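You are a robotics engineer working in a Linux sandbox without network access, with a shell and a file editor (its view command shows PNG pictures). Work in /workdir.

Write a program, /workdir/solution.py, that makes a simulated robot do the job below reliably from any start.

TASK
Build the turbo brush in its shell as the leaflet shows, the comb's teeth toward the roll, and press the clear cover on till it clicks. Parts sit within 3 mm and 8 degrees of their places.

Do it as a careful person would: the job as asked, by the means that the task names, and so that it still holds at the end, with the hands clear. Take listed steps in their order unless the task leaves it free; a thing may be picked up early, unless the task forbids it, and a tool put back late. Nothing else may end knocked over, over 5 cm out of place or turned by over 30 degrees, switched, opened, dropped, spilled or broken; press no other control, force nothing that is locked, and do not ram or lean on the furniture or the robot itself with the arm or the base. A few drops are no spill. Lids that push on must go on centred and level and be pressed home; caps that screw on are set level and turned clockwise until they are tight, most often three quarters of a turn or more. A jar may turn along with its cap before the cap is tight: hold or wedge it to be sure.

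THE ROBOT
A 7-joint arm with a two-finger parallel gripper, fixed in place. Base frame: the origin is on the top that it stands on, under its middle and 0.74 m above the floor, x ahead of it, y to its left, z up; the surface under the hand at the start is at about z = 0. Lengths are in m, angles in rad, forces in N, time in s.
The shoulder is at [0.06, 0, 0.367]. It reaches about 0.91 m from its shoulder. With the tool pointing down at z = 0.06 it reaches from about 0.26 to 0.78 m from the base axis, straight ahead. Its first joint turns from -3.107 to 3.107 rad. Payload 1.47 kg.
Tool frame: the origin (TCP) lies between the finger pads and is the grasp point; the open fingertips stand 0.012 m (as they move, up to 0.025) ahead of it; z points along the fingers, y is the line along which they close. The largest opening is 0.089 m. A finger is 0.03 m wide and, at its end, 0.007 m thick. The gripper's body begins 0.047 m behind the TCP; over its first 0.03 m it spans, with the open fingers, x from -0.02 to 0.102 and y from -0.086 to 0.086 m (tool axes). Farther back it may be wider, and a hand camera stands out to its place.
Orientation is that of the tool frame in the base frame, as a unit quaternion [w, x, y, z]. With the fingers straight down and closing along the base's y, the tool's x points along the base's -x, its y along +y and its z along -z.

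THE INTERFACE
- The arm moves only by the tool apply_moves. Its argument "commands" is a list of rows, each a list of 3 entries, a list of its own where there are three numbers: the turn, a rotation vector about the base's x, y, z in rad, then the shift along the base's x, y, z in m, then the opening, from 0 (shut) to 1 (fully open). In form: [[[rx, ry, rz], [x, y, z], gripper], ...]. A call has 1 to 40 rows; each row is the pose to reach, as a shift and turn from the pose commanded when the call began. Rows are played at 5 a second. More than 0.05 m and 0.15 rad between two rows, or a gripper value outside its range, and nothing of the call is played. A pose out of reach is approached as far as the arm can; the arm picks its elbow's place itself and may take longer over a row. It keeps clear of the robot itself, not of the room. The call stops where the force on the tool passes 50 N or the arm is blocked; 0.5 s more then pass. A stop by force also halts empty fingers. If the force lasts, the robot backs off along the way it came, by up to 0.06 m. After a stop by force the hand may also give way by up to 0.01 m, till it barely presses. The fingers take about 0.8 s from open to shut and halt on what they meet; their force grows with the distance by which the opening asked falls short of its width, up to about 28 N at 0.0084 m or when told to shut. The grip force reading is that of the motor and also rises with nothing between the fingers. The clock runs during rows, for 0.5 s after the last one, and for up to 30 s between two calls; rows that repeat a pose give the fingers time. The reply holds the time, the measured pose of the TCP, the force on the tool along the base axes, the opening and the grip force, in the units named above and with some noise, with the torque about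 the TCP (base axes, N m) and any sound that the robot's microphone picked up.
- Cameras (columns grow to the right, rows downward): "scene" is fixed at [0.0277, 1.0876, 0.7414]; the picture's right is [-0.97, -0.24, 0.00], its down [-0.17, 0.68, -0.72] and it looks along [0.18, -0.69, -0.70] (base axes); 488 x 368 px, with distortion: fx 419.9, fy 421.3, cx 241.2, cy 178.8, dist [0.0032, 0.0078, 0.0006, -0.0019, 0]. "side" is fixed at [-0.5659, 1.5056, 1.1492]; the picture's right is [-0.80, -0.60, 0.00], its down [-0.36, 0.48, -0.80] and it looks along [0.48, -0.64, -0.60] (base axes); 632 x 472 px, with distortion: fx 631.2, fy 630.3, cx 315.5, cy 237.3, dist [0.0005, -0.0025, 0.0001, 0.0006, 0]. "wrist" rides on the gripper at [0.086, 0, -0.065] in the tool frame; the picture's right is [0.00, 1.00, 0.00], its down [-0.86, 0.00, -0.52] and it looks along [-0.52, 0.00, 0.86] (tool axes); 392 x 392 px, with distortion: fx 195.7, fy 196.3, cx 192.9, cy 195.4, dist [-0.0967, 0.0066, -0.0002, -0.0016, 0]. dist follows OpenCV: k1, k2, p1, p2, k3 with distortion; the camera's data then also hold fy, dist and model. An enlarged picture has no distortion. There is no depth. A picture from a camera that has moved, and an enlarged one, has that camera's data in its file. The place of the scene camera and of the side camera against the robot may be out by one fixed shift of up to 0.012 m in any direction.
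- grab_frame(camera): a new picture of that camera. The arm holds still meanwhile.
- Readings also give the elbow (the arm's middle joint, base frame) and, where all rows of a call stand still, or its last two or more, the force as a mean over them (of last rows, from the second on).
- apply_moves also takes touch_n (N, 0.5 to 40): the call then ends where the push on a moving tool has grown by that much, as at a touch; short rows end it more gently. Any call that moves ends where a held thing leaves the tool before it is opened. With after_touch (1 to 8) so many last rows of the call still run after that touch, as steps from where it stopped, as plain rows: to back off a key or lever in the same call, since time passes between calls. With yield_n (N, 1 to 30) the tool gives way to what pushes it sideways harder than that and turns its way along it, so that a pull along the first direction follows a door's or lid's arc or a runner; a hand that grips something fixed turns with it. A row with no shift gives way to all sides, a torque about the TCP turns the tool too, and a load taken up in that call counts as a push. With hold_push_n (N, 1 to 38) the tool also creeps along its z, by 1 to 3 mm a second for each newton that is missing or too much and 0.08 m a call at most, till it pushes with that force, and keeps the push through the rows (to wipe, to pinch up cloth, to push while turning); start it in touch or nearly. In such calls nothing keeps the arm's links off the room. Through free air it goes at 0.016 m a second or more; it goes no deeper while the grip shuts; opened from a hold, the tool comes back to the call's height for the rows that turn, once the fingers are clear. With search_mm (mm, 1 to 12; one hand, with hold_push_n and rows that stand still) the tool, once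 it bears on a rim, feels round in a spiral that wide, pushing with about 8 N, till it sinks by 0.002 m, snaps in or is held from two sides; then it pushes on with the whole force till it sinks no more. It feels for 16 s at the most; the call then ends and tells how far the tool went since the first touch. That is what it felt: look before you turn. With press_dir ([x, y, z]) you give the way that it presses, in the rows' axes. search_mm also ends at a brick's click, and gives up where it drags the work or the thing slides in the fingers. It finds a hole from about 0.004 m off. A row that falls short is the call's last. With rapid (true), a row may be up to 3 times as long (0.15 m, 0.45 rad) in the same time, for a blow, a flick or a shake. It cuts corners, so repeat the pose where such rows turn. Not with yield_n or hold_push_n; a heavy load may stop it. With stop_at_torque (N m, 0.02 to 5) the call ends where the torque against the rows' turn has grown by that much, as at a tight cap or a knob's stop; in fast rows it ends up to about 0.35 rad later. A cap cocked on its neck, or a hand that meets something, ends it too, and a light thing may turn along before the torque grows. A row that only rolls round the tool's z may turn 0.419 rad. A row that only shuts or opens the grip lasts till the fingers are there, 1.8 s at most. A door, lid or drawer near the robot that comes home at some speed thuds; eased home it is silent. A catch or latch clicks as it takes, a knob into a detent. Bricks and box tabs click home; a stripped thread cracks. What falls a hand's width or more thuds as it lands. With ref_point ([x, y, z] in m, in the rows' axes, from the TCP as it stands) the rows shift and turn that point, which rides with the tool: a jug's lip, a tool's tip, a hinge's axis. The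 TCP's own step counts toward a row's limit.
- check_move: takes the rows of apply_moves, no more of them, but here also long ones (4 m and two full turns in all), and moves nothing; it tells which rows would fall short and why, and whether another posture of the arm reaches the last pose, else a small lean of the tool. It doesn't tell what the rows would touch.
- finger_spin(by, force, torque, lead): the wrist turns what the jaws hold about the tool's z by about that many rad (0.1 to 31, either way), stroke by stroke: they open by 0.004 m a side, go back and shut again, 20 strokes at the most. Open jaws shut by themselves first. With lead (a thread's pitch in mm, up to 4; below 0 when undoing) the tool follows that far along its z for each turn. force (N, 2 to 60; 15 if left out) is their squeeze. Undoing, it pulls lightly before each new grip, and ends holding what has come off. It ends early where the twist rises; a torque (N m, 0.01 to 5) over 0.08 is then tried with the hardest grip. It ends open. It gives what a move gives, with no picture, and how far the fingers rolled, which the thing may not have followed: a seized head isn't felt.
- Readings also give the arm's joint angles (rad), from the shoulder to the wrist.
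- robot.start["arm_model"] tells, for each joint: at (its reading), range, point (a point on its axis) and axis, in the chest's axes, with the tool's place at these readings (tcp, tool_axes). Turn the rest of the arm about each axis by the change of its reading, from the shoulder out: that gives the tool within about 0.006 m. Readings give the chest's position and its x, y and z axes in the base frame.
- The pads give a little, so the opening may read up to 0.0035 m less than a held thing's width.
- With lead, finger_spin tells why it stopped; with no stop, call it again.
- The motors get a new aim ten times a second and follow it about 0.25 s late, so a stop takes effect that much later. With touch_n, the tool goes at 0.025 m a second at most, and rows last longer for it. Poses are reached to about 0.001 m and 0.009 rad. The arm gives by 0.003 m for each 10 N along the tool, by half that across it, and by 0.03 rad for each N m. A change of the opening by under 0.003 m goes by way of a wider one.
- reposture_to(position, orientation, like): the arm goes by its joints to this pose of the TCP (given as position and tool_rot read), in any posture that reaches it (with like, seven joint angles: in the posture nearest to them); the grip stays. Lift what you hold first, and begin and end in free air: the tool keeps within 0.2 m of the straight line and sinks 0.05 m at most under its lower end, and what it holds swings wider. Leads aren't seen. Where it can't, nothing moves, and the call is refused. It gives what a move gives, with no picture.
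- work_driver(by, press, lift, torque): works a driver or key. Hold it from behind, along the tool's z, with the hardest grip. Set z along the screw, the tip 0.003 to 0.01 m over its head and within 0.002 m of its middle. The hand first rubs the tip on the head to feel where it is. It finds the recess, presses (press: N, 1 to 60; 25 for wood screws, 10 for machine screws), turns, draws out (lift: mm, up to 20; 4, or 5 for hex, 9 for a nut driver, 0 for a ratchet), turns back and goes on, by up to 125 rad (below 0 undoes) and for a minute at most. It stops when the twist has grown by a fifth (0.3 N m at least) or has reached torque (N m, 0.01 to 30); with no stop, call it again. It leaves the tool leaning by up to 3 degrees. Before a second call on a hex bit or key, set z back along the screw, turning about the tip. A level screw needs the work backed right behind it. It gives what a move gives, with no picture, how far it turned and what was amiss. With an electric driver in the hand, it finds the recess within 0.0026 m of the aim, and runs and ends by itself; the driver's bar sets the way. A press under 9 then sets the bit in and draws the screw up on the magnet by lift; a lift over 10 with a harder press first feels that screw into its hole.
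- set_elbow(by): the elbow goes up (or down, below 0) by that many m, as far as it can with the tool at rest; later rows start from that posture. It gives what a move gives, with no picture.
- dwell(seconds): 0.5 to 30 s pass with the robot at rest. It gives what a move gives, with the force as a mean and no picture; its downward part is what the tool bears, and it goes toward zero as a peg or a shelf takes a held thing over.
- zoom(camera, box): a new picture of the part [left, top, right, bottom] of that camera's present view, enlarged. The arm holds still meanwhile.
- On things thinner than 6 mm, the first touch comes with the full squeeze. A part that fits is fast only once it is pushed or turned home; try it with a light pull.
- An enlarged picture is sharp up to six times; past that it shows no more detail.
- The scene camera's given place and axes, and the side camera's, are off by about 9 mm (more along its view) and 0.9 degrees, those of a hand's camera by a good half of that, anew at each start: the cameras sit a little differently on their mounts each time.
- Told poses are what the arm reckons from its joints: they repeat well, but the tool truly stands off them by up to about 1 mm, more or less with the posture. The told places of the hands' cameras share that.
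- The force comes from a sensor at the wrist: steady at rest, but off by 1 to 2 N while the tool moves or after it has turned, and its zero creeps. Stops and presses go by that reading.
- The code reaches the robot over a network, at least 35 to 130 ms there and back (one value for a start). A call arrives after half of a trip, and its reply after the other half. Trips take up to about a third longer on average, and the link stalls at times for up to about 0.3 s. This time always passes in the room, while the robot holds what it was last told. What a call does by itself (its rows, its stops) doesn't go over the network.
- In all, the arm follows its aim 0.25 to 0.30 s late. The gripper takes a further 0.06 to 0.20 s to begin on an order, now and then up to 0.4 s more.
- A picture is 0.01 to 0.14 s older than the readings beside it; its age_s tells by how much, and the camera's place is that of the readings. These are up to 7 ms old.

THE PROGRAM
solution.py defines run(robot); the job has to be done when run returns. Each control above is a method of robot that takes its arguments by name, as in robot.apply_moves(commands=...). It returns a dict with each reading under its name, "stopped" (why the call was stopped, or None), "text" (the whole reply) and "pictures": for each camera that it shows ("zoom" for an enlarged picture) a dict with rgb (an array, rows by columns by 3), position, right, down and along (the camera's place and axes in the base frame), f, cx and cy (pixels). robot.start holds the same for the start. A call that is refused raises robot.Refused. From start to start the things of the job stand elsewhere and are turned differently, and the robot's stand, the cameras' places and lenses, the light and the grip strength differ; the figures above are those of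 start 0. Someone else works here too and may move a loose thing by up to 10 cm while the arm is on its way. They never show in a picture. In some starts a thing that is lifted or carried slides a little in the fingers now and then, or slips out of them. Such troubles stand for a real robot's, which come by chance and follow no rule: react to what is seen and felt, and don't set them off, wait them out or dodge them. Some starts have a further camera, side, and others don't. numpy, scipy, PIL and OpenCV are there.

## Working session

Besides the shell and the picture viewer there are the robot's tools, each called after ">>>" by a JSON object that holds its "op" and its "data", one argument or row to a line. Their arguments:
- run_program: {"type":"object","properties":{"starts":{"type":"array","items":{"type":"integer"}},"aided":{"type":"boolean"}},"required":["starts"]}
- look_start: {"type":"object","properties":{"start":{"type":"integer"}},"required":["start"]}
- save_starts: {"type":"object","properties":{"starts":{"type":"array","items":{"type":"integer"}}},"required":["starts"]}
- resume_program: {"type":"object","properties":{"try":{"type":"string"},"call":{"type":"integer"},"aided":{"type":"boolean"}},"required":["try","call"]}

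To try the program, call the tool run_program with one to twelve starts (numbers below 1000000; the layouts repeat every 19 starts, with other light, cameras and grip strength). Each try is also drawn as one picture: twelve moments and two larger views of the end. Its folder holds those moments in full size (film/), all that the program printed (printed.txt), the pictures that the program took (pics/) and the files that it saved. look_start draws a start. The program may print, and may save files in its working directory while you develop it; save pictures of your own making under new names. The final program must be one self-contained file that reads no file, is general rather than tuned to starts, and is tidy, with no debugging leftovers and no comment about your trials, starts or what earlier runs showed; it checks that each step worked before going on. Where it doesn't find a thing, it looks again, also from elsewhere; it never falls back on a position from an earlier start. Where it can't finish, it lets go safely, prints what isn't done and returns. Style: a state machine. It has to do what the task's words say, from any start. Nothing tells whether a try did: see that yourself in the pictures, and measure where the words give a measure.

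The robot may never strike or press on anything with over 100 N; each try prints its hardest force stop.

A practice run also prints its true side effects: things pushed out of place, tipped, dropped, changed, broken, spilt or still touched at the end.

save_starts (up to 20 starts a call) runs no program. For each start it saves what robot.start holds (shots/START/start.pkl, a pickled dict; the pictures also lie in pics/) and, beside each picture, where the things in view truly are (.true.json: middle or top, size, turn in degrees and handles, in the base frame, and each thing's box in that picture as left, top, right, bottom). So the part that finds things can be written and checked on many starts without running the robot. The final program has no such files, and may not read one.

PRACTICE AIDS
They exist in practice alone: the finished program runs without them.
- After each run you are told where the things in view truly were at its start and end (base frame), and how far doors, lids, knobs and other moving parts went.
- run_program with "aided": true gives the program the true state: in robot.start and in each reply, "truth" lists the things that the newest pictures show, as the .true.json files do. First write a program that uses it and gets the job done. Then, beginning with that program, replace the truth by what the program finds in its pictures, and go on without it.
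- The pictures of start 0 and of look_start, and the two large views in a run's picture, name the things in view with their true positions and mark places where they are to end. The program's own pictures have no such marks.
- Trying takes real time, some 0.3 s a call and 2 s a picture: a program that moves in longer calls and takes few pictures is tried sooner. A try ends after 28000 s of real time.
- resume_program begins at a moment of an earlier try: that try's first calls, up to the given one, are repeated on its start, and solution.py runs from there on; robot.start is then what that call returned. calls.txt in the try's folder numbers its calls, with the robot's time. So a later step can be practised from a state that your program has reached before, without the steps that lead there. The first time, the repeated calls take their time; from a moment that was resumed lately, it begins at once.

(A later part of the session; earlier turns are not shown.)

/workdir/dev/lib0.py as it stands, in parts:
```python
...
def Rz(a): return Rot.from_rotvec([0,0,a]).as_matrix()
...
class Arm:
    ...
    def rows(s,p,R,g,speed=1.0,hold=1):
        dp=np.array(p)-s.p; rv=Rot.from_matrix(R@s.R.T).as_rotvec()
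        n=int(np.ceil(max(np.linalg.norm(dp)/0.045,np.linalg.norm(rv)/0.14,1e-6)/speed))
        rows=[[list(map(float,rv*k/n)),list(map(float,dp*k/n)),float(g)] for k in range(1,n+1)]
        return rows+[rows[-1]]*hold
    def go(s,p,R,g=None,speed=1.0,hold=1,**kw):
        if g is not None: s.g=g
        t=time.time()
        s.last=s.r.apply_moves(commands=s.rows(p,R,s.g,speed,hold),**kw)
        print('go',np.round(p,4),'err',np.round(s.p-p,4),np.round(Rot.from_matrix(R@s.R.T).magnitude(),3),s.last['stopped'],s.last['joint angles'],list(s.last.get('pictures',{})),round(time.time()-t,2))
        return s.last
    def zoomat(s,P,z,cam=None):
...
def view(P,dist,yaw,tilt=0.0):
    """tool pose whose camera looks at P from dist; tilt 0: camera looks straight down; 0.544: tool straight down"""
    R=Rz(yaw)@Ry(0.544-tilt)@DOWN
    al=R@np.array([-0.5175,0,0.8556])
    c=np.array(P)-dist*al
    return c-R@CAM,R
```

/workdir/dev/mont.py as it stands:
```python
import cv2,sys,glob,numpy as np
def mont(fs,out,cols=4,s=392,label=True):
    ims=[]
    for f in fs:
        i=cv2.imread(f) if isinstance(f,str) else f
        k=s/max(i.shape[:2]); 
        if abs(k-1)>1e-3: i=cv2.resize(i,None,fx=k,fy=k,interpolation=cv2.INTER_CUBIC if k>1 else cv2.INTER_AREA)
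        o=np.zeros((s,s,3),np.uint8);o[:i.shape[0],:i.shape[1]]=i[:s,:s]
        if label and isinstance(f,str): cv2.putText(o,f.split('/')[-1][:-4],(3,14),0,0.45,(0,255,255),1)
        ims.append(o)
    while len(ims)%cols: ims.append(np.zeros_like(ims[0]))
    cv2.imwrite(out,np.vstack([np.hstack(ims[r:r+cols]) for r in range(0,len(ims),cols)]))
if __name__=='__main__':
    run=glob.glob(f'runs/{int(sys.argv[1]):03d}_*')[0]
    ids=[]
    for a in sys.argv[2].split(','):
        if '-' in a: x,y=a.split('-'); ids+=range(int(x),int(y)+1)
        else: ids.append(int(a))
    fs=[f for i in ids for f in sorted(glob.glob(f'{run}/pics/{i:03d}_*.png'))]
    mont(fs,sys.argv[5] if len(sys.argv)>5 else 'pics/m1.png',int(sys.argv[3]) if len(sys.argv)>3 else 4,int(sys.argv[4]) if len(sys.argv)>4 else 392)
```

>>> {"op": "run_program", "data": {
  "starts": [10],
  "aided": true
}}

```text
start 10: the program ran to its end; ended at 50 s after 95 calls; force stops 0; side effects: none; picture: runs/007_start10/film.png
truly, at the start (base frame, m): red comb middle [0.306, -0.026, 0.024], turned -114.0 degrees; bearing block middle [0.308, 0.201, 0.013], turned -43.0 degrees; bearing block middle [0.307, 0.048, 0.022], turned -48.0 degrees; small brush roll middle [0.538, 0.328, 0.034], turned -129.0 degrees; green turbine middle [0.601, 0.279, 0.034], turned -129.0 degrees; orange gear middle [0.698, 0.256, 0.034], turned -129.0 degrees; hose neck middle [0.615, 0.106, 0.019], turned -165.0 degrees; clear turbo brush cover middle [0.37, -0.162, 0.029], turned -140.0 degrees; turbo brush shell middle [0.462, 0.097, 0.026], turned -135.0 degrees; turbo brush leaflet middle [0.662, -0.149, 0.133], turned -134.0 degrees; comb board middle [0.278, -0.014, 0.011], turned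 -114.0 degrees; axle board middle [0.611, 0.269, 0.019], turned -129.0 degrees
truly, at the end (base frame, m): red comb middle [0.306, -0.026, 0.024], turned -114.0 degrees; bearing block middle [0.308, 0.201, 0.013], turned -43.0 degrees; bearing block middle [0.307, 0.048, 0.022], turned -48.0 degrees; small brush roll middle [0.538, 0.328, 0.034], turned -129.0 degrees; green turbine middle [0.601, 0.279, 0.034], turned -129.0 degrees; orange gear middle [0.698, 0.256, 0.034], turned -129.0 degrees; hose neck middle [0.615, 0.106, 0.019], turned -165.0 degrees; clear turbo brush cover middle [0.37, -0.162, 0.029], turned -140.0 degrees; comb board middle [0.278, -0.014, 0.011], turned -114.0 degrees; white cone deck middle [0.228, -0.313, 0.01], turned -135.0 degrees; turbo brush shell middle [0.462, 0.097, 0.026], turned -135.0 degrees; orange dust skirt middle [0.086, -0.256, 0.014], turned -135.0 degrees; turbo brush leaflet middle [0.662, -0.149, 0.133], turned -134.0 degrees; mesh shroud middle [0.118, -0.415, 0.025], turned -135.0 degrees; grey dust tube middle [-0.02, -0.32, 0.034], turned -135.0 degrees
s': {}}
go [ 0.2898 -0.0625  0.1439] err [-0.0005  0.0005  0.0001] 0.004 None [2.354, 0.255, -2.972, 2.951, 0.88, 0.784, -2.519] [] 1.21
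CHECK {'stopped': None, 'text': "would fall short: row 10, 11, 12, 13 (row 10: the arm would meet the robot's body; short by 0.004 m and 0.122 rad; another posture of the arm reaches the last pose)", 'would fall short': "row 10, 11, 12, 13 (row 10: the arm would meet the robot's body; short by 0.004 m and 0.122 rad; another posture of the arm reaches the last pose)", 'pictures': {}}
go [ 0.2634 -0.007   0.1414] err [ 0.0078 -0.0165  0.0006] 0.511 None [2.735, 0.574, -2.752, 3.157, 0.637, 0.557, -2.876] [] 1.14
CHECK {'stopped': None, 'text': 'every row is in reach', 'every row is in reach': '', 'pictures': {}}
go [0.3372 0.1738 0.1129] err [ 0.0005  0.0003 -0.0004] 0.007 None [2.611, -0.305, -2.327, 2.55, 0.391, 0.702, -2.442] [] 0.95
CHECK {'stopped': None, 'text': 'every row is in reach', 'every row is in reach': '', 'pictures': {}}
go [0.269  0.2374 0.1064] err [-0.0001 -0.0008  0.0003] 0.003 None [3.081, -0.19, -2.128, 2.679, -0.962, 0.648, -0.578] [] 1.2
CHECK {'stopped': None, 'text': 'every row is in reach', 'every row is in reach': '', 'pictures': {}}
go [0.3444 0.24   0.1064] err [-0.      0.0003 -0.0001] 0.011 None [2.857, -0.658, -2.124, 2.232, -0.679, 1.058, 0.419] [] 1.3
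CHECK {'stopped': None, 'text': 'every row is in reach', 'every row is in reach': '', 'pictures': {}}
go [0.3418 0.2007 0.1151] err [ 0.0002 -0.0001 -0.0003] 0.004 None [2.512, -0.361, -2.011, 2.567, -0.443, 0.604, 0.892] [] 1.18
CHECK {'stopped': None, 'text': 'every row is in reach', 'every row is in reach': '', 'pictures': {}}
go [ 0.4124 -0.2125  0.1694] err [-0.0004  0.0007  0.001 ] 0.004 None [1.473, -0.379, -2.021, 2.299, -0.382, 0.866, 0.595] [] 1.85
CHECK {'stopped': None, 'text': 'every row is in reach', 'every row is in reach': '', 'pictures': {}}
go [ 0.4205 -0.1196  0.1694] err [ 0.0004 -0.0008 -0.0006] 0.005 None [1.426, -0.464, -1.686, 2.436, -0.773, 0.915, -0.384] [] 2.0
CHECK {'stopped': None, 'text': 'every row is in reach', 'every row is in reach': '', 'pictures': {}}
go [ 0.3394 -0.1877  0.1789] err [-0.0004 -0.0001  0.    ] 0.001 None [0.497, -1.045, -1.59, 2.707, -0.827, 0.726, -1.023] [] 0.98
CHECK {'stopped': None, 'text': 'every row is in reach', 'every row is in reach': '', 'pictures': {}}
go [ 0.3276 -0.1115  0.1694] err [0.0003 0.0004 0.0001] 0.009 None [0.724, -0.935, -1.253, 2.876, -1.276, 1.005, -1.747] [] 1.78
```

```bash
cd /workdir; cat runs/007_start10/printed.txt | cut -c1-260; cat runs/007_start10/calls.txt | awk '{printf "%s:%s ",$1,$4}'; python3 dev/mont.py 7 36-55 4 392 pics/m1.png;  python3 dev/mont.py 7 56-67 2 700 pics/m2.png; python3 dev/mont.py 7 68-95 5 392 pics/m3.png
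```

```text
CHECK {'stopped': None, 'text': 'every row is in reach', 'every row is in reach': '', 'pictures': {}}
go [0.502  0.097  0.1759] err [-0.0002  0.0003 -0.0005] 0.002 None [2.538, -0.857, -2.142, 1.686, -0.487, 1.517, -2.571] [] 0.75
CHECK {'stopped': None, 'text': 'every row is in reach', 'every row is in reach': '', 'pictures': {}}
go [0.4104 0.097  0.1722] err [ 0.0002 -0.0001  0.0003] 0.003 None [1.566, -0.318, -1.353, 2.635, -0.59, 0.606, -2.433] [] 1.09
CHECK {'stopped': None, 'text': 'every row is in reach', 'every row is in reach': '', 'pictures': {}}
go [0.462  0.1338 0.1767] err [-0.0001 -0.0002  0.0002] 0.005 None [2.346, -0.204, -2.051, 2.416, -0.239, 0.628, -1.096] [] 1.6
CHECK {'stopped': None, 'text': 'every row is in reach', 'every row is in reach': '', 'pictures': {}}
go [0.4988 0.0971 0.1767] err [ 0.0002 -0.0002 -0.0003] 0.004 None [2.595, -0.213, -2.381, 2.344, -0.265, 0.616, 0.414] [] 1.56
CHECK {'stopped': None, 'text': 'every row is in reach', 'every row is in reach': '', 'pictures': {}}
go [0.4698 0.061  0.1767] err [-0.0001 -0.0001  0.0002] 0.002 None [2.567, -0.101, -2.409, 2.436, -0.192, 0.635, 1.67] [] 1.56
CHECK {'stopped': None, 'text': 'every row is in reach', 'every row is in reach': '', 'pictures': {}}
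go [ 0.3486 -0.045   0.1414] err [-0.0005  0.0004  0.0001] 0.005 None [2.424, 0.108, -2.58, 2.745, 0.159, 0.644, 0.119] [] 1.17
CHECK {'stopped': None, 'text': 'every row is in reach', 'every row is in reach': '', 'pictures': {}}
go [0.325  0.0166 0.1414] err [ 0.0008 -0.0006 -0.    ] 0.003 None [2.628, 0.278, -2.419, 2.896, 0.103, 0.548, -1.056] [] 1.59
CHECK {'stopped': None, 'text': 'every row is in reach', 'every row is in reach': '', 'pictures': {}}
go [ 0.2898 -0.0625  0.1439] err [-0.0005  0.0005  0.0001] 0.004 None [2.354, 0.255, -2.972, 2.951, 0.88, 0.784, -2.519] [] 1.21
CHECK {'stopped': None, 'text': "would fall short: row 10, 11, 12, 13 (row 10: the arm would meet the robot's body; short by 0.004 m and 0.122 rad; another posture of the arm reaches the last pose)", 'would fall short': "row 10, 11, 12, 13 (row 10: the arm wou
go [ 0.2634 -0.007   0.1414] err [ 0.0078 -0.0165  0.0006] 0.511 None [2.735, 0.574, -2.752, 3.157, 0.637, 0.557, -2.876] [] 1.14
CHECK {'stopped': None, 'text': 'every row is in reach', 'every row is in reach': '', 'pictures': {}}
go [0.3372 0.1738 0.1129] err [ 0.0005  0.0003 -0.0004] 0.007 None [2.611, -0.305, -2.327, 2.55, 0.391, 0.702, -2.442] [] 0.95
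CHECK {'stopped': None, 'text': 'every row is in reach', 'every row is in reach': '', 'pictures': {}}
go [0.269  0.2374 0.1064] err [-0.0001 -0.0008  0.0003] 0.003 None [3.081, -0.19, -2.128, 2.679, -0.962, 0.648, -0.578] [] 1.2
CHECK {'stopped': None, 'text': 'every row is in reach', 'every row is in reach': '', 'pictures': {}}
go [0.3444 0.24   0.1064] err [-0.      0.0003 -0.0001] 0.011 None [2.857, -0.658, -2.124, 2.232, -0.679, 1.058, 0.419] [] 1.3
CHECK {'stopped': None, 'text': 'every row is in reach', 'every row is in reach': '', 'pictures': {}}
go [0.3418 0.2007 0.1151] err [ 0.0002 -0.0001 -0.0003] 0.004 None [2.512, -0.361, -2.011, 2.567, -0.443, 0.604, 0.892] [] 1.18
CHECK {'stopped': None, 'text': 'every row is in reach', 'every row is in reach': '', 'pictures': {}}
go [ 0.4124 -0.2125  0.1694] err [-0.0004  0.0007  0.001 ] 0.004 None [1.473, -0.379, -2.021, 2.299, -0.382, 0.866, 0.595] [] 1.85
CHECK {'stopped': None, 'text': 'every row is in reach', 'every row is in reach': '', 'pictures': {}}
go [ 0.4205 -0.1196  0.1694] err [ 0.0004 -0.0008 -0.0006] 0.005 None [1.426, -0.464, -1.686, 2.436, -0.773, 0.915, -0.384] [] 2.0
CHECK {'stopped': None, 'text': 'every row is in reach', 'every row is in reach': '', 'pictures': {}}
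go [ 0.3394 -0.1877  0.1789] err [-0.0004 -0.0001  0.    ] 0.001 None [0.497, -1.045, -1.59, 2.707, -0.827, 0.726, -1.023] [] 0.98
CHECK {'stopped': None, 'text': 'every row is in reach', 'every row is in reach': '', 'pictures': {}}
go [ 0.3276 -0.1115  0.1694] err [0.0003 0.0004 0.0001] 0.009 None [0.724, -0.935, -1.253, 2.876, -1.276, 1.005, -1.747] [] 1.78
1:check_move 2:apply_moves 3:zoom 4:zoom 5:zoom 6:zoom 7:zoom 8:check_move 9:apply_moves 10:zoom 11:zoom 12:zoom 13:zoom 14:zoom 15:check_move 16:apply_moves 17:zoom 18:zoom 19:zoom 20:zoom 21:zoom 22:check_move 23:apply_moves 24:zoom 25:zoom 26:zoom 27:zoom 28:zoom 29:check_move 30:apply_moves 31:zoom 32:zoom 33:zoom 34:zoom 35:zoom 36:check_move 37:apply_moves 38:zoom 39:zoom 40:zoom 41:check_move 42:apply_moves 43:zoom 44:zoom 45:zoom 46:check_move 47:apply_moves 48:zoom 49:zoom 50:zoom 51:check_move 52:apply_moves 53:zoom 54:zoom 55:zoom 56:check_move 57:apply_moves 58:zoom 59:check_move 60:apply_moves 61:zoom 62:check_move 63:apply_moves 64:zoom 65:check_move 66:apply_moves 67:zoom 68:check_move 69:apply_moves 70:zoom 71:zoom 72:zoom 73:zoom 74:zoom 75:check_move 76:apply_moves 77:zoom 78:zoom 79:zoom 80:zoom 81:zoom 82:check_move 83:apply_moves 84:zoom 85:zoom 86:zoom 87:zoom 88:zoom 89:check_move 90:apply_moves 91:zoom 92:zoom 93:zoom 94:zoom 95:zoom 
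```

View /workdir/pics/m1.png

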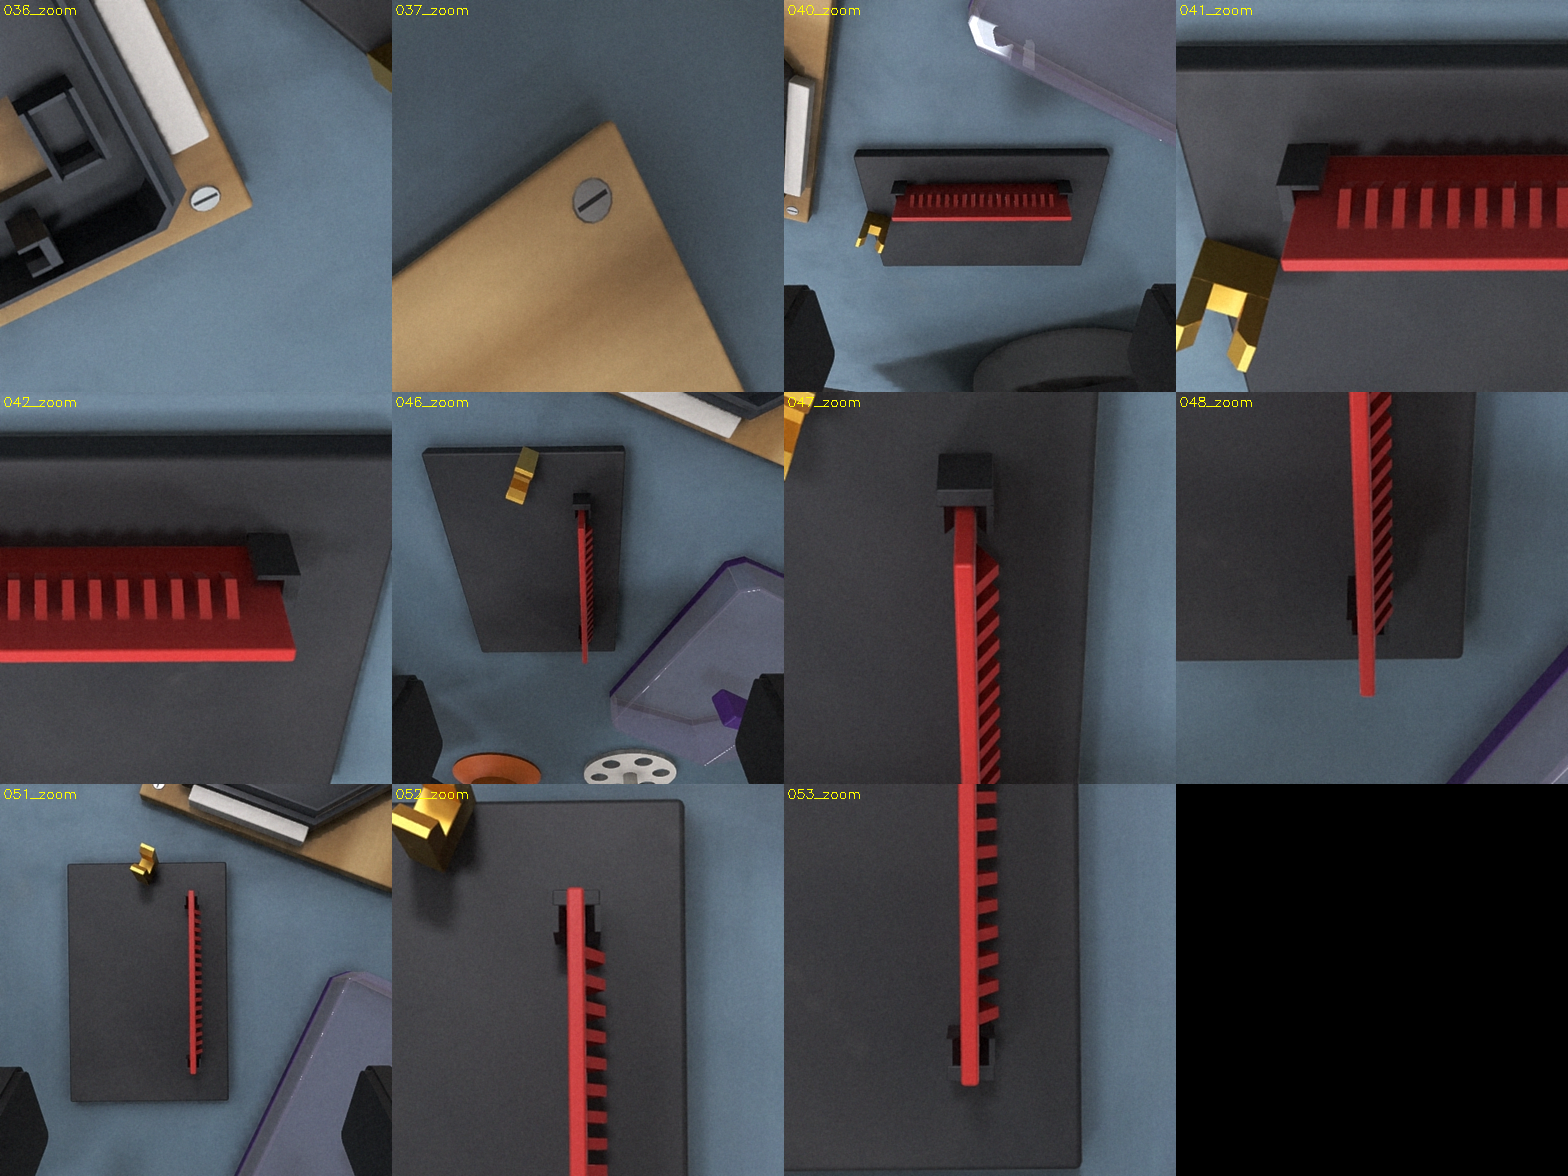

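View /workdir/pics/m2.png

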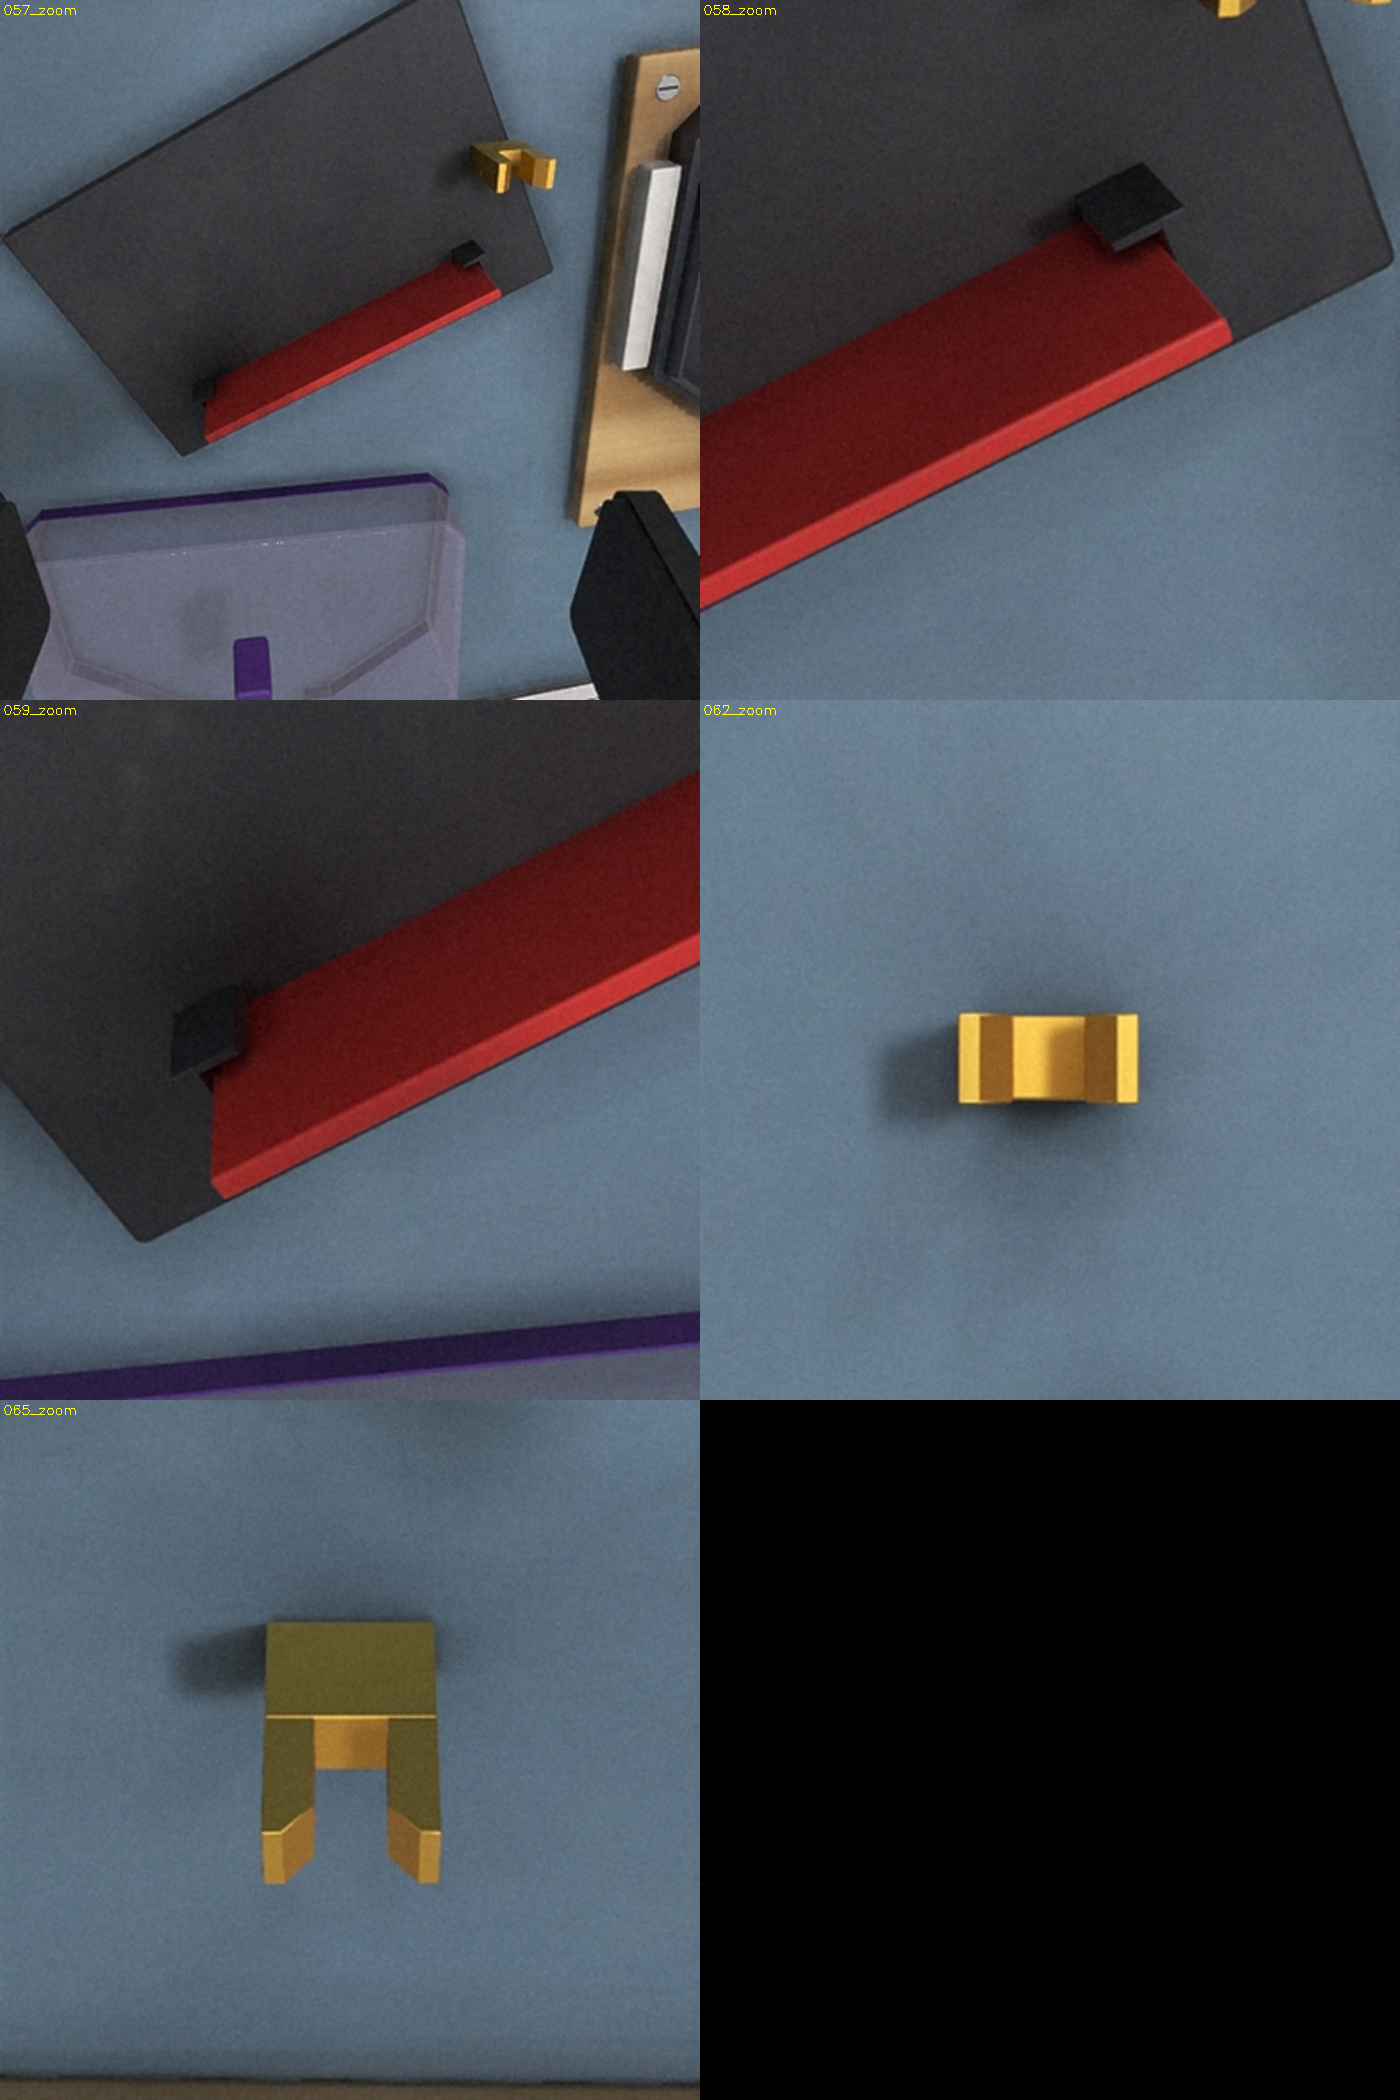

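View /workdir/pics/m3.png

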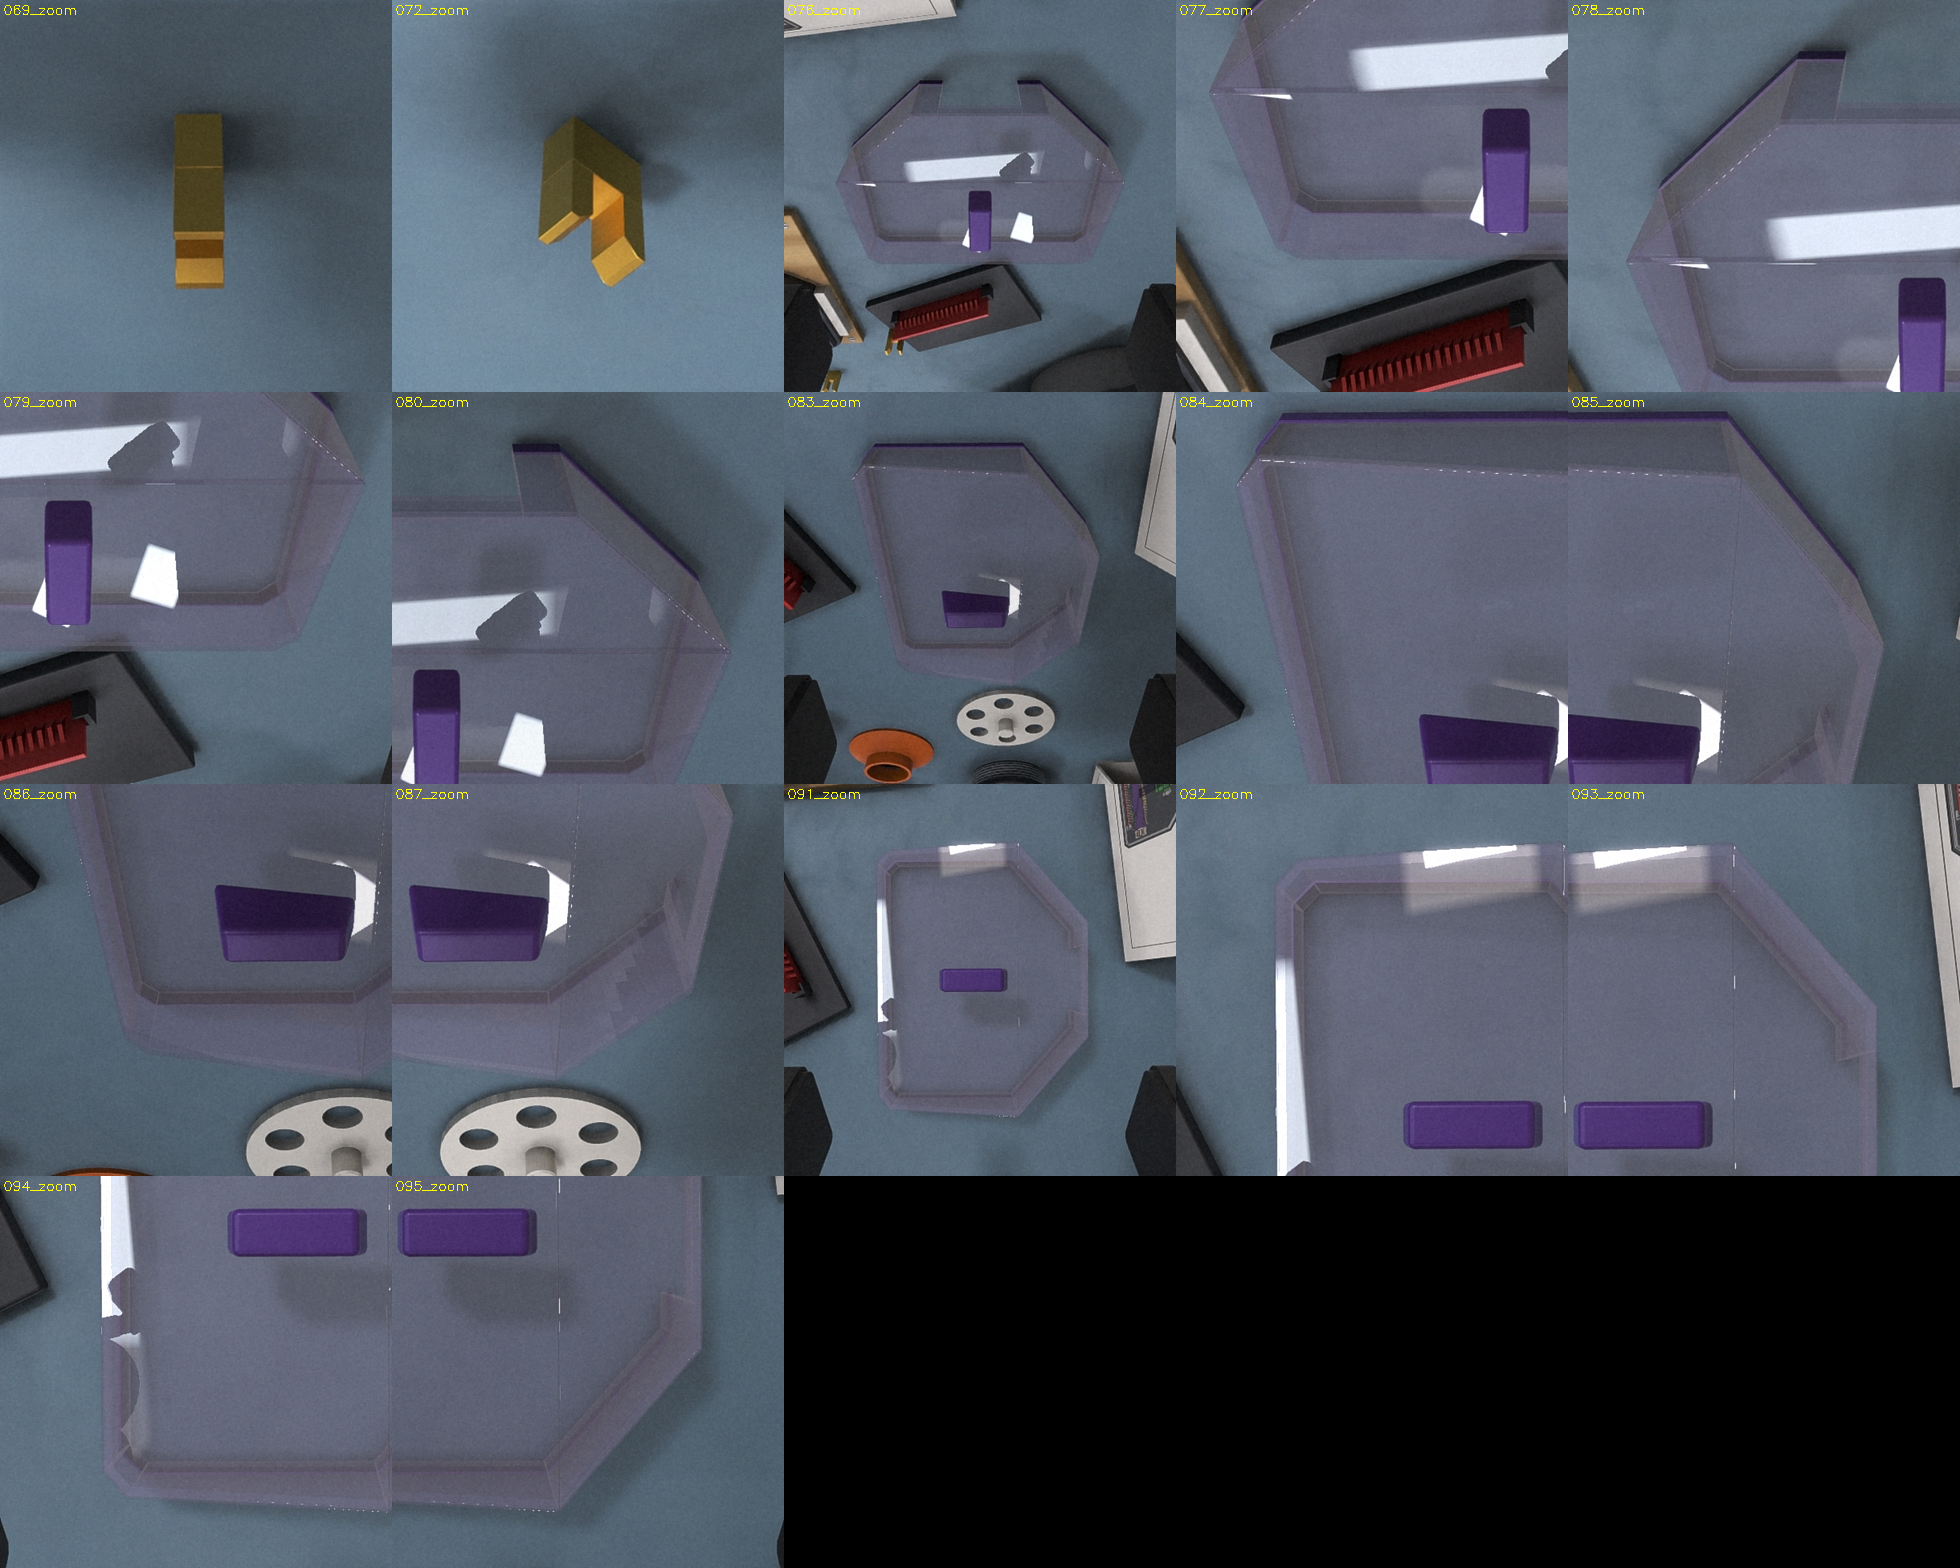

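```bash
cd /workdir; cat > dev/e1.py <<'EOF'
def run(robot):
    a=Arm(robot)
    T={}
    for t in robot.start['truth']: T.setdefault(t['name'],[]).append(t)
    def visit(P,d,yaw,tilt):
        p,R=view(P,d,yaw,tilt)
        r=robot.check_move(commands=a.rows(p,R,1,hold=0))
        print(r['text'][:150])
        a.go(p,R)
    for g in (1,0.5,0.2,0):
        a.go(a.p,a.R,g=g,hold=5); robot.grab_frame(camera='wrist'); robot.zoom(camera='wrist',box=[96,170,296,370]); print(a.last['finger_gap'],a.last['grasp_force'])
    a.g=1
    Y=np.radians(-129)
    roll=np.array(T['small brush roll'][0]['centre']);tur=np.array(T['green turbine'][0]['centre']);gear=np.array(T['orange gear'][0]['centre'])
    for yaw,tilt in ((Y+np.pi/2,0.0),(Y+np.pi/2,0.8),(Y,0.8),(Y-np.pi/2,0.7),(Y-np.pi,0.8)):
        visit(tur,0.27,yaw,tilt); a.zoomat(tur,1.6)
        for dx in (-0.05,0,0.05): a.zoomat(roll+Rz(Y)@[dx,0,0],6)
        for dx in (-0.02,0.025): a.zoomat(tur+Rz(Y)@[dx,0,0],6)
        a.zoomat(gear,6)
    N=np.array(T['hose neck'][0]['centre'])
    for yaw,tilt in ((-4.5,0.),(-3.2,0.8),(-1.6,0.9),(-0.1,0.8)):
        visit(N,0.22,yaw,tilt); a.zoomat(N,4)
    L=np.array(T['turbo brush leaflet'][0]['centre']); Y=np.radians(-134)
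    C=L+Rz(Y)@[0.1,-0.06,-0.08]
    visit(C,0.25,Y+np.pi/2,0.9); a.zoomat(C,1.5);a.zoomat(C,4)
    C=L+Rz(Y)@[-0.08,-0.06,-0.08]
    visit(C,0.25,Y+np.pi/2,0.9); a.zoomat(C,1.5);a.zoomat(C,4)
EOF
cat dev/lib0.py dev/e1.py > solution.py
```

```text
(no output)
```

>>> {"op": "run_program", "data": {
  "starts": [10],
  "aided": true
}}

```text
start 10: the program ran to its end; ended at 37 s after 77 calls; force stops 0; side effects: none; picture: runs/008_start10/film.png
truly, at the start (base frame, m): red comb middle [0.306, -0.026, 0.024], turned -114.0 degrees; bearing block middle [0.308, 0.201, 0.013], turned -43.0 degrees; bearing block middle [0.307, 0.048, 0.022], turned -48.0 degrees; small brush roll middle [0.538, 0.328, 0.034], turned -129.0 degrees; green turbine middle [0.601, 0.279, 0.034], turned -129.0 degrees; orange gear middle [0.698, 0.256, 0.034], turned -129.0 degrees; hose neck middle [0.615, 0.106, 0.019], turned -165.0 degrees; clear turbo brush cover middle [0.37, -0.162, 0.029], turned -140.0 degrees; turbo brush shell middle [0.462, 0.097, 0.026], turned -135.0 degrees; turbo brush leaflet middle [0.662, -0.149, 0.133], turned -134.0 degrees; comb board middle [0.278, -0.014, 0.011], turned -114.0 degrees; axle board middle [0.611, 0.269, 0.019], turned -129.0 degrees
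truly, at the end (base frame, m): red comb middle [0.306, -0.026, 0.024], turned -114.0 degrees; bearing block middle [0.308, 0.201, 0.013], turned -43.0 degrees; bearing block middle [0.307, 0.048, 0.022], turned -48.0 degrees; small brush roll middle [0.538, 0.328, 0.034], turned -129.0 degrees; green turbine middle [0.601, 0.279, 0.034], turned -129.0 degrees; orange gear middle [0.698, 0.256, 0.034], turned -129.0 degrees; hose neck middle [0.615, 0.106, 0.019], turned -165.0 degrees; clear turbo brush cover middle [0.37, -0.162, 0.029], turned -140.0 degrees; turbo brush leaflet middle [0.662, -0.149, 0.133], turned -134.0 degrees; turbo brush shell middle [0.462, 0.097, 0.026], turned -135.0 degrees; axle board middle [0.611, 0.269, 0.019], turned -129.0 degrees; comb board middle [0.278, -0.014, 0.011], turned -114.0 degrees
, -0.536, -1.185, 2.313, -0.555, 1.115, -2.705] [] 1.23
0.0439 0.1
go [ 0.4625 -0.0037  0.2909] err [ 0.      0.     -0.0001] 0.0 None [1.299, -0.536, -1.185, 2.313, -0.555, 1.115, -2.705] [] 1.0
0.018 0.0
go [ 0.4625 -0.0037  0.2908] err [0. 0. 0.] 0.0 None [1.299, -0.536, -1.185, 2.313, -0.555, 1.115, -2.707] [] 1.13
0.0 20.9
every row is in reach
go [0.632  0.2539 0.2039] err [-0.      0.      0.0001] 0.004 None [3.005, -1.15, -2.267, 0.934, -0.291, 1.545, -1.972] [] 1.47
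every row is in reach
go [0.5279 0.3382 0.181 ] err [ 0.0006 -0.0004 -0.0001] 0.003 None [3.061, -0.777, -2.159, 1.759, -1.023, 1.121, -1.147] [] 1.12
would fall short: row 5, 6, 7, 8, 9, 10, 11, 12 (row 5: joint 1 at its end (1 is at the shoulder); short by 0.008 m and 0.105 rad; no clear posture re
go [0.6602 0.3521 0.181 ] err [-0.0855 -0.0092 -0.0001] 1.017 None [3.06, -1.41, -1.58, 1.342, -1.567, 1.801, -0.665] [] 1.03
would fall short: row 1, 2, 3, 4, 5, 6, 7, 8 (row 1: joint 1 at its end (1 is at the shoulder); short by 0.003 m and 0.07 rad; another posture of the 
go [0.6623 0.2294 0.1896] err [-0.0846  0.1089 -0.0078] 2.512 None [3.058, -1.408, -1.581, 1.325, -1.553, 1.805, -0.607] [] 0.75
every row is in reach
go [0.5418 0.2059 0.181 ] err [-0.0006  0.0003 -0.0005] 0.006 None [2.217, -1.529, -1.504, 2.115, -1.578, 1.358, -2.836] [] 2.06
would fall short: row 3, 4, 5, 6, 7, 8, 9 (row 3: joint 7 at its end (1 is at the shoulder); short by 0.011 m and 0.14 rad; another posture of the arm
go [0.6066 0.1451 0.1389] err [-0.0509  0.048   0.0332] 0.918 None [2.332, -1.447, -1.531, 1.976, -1.508, 1.477, -3.06] [] 0.84
would fall short: row 1, 2, 3, 4, 5, 6, 7, 8, 9, 10, 11, 12, 13, 14, 15 (row 1: joint 7 at its end (1 is at the shoulder); short by 0.01 m and 0.14 ra
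go [0.673  0.1026 0.1312] err [-0.1174  0.0905  0.0409] 2.007 None [2.332, -1.447, -1.531, 1.976, -1.508, 1.477, -3.06] [] 0.65
every row is in reach
go [0.617  0.175  0.1248] err [ 0.0003 -0.0005 -0.0002] 0.004 None [2.749, -1.419, -1.698, 1.475, -1.574, 1.773, -0.485] [] 2.65
every row is in reach
go [0.5571 0.1118 0.1312] err [-0.0001  0.0003 -0.0006] 0.006 None [2.091, -1.421, -1.644, 2.19, -1.742, 1.342, -1.869] [] 1.59
every row is in reach
go [ 0.4828 -0.115   0.1774] err [-0.0002  0.0001  0.0002] 0.007 None [1.419, -1.342, -1.485, 2.484, -1.719, 1.436, -1.564] [] 1.14
every row is in reach
go [0.6078 0.0145 0.1774] err [0.0006 0.0003 0.0006] 0.003 None [2.077, -1.319, -1.585, 2.032, -1.705, 1.508, -1.389] [] 1.01
```

```bash
cd /workdir; ls runs/008_start10/pics/*.png | xargs -n1 basename | tr '\n' ' '; python3 dev/mont.py 8 1-12 4 392 pics/m1.png;  python3 dev/mont.py 8 13-31 4 450 pics/m2.png; python3 dev/mont.py 8 50-99 4 450 pics/m3.png
```

```text
000_scene.png 000_side.png 000_wrist.png 002_wrist.png 003_zoom.png 005_wrist.png 006_zoom.png 009_wrist.png 010_zoom.png 012_wrist.png 013_zoom.png 016_zoom.png 017_zoom.png 019_zoom.png 020_zoom.png 021_zoom.png 022_zoom.png 023_zoom.png 026_zoom.png 027_zoom.png 028_zoom.png 029_zoom.png 030_zoom.png 031_zoom.png 032_zoom.png 035_zoom.png 036_zoom.png 037_zoom.png 038_zoom.png 039_zoom.png 040_zoom.png 041_zoom.png 045_zoom.png 046_zoom.png 047_zoom.png 048_zoom.png 049_zoom.png 050_zoom.png 051_zoom.png 055_zoom.png 056_zoom.png 057_zoom.png 058_zoom.png 059_zoom.png 060_zoom.png 061_zoom.png 064_zoom.png 067_zoom.png 071_zoom.png 074_zoom.png 078_zoom.png 079_zoom.png 082_zoom.png 083_zoom.png 
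```

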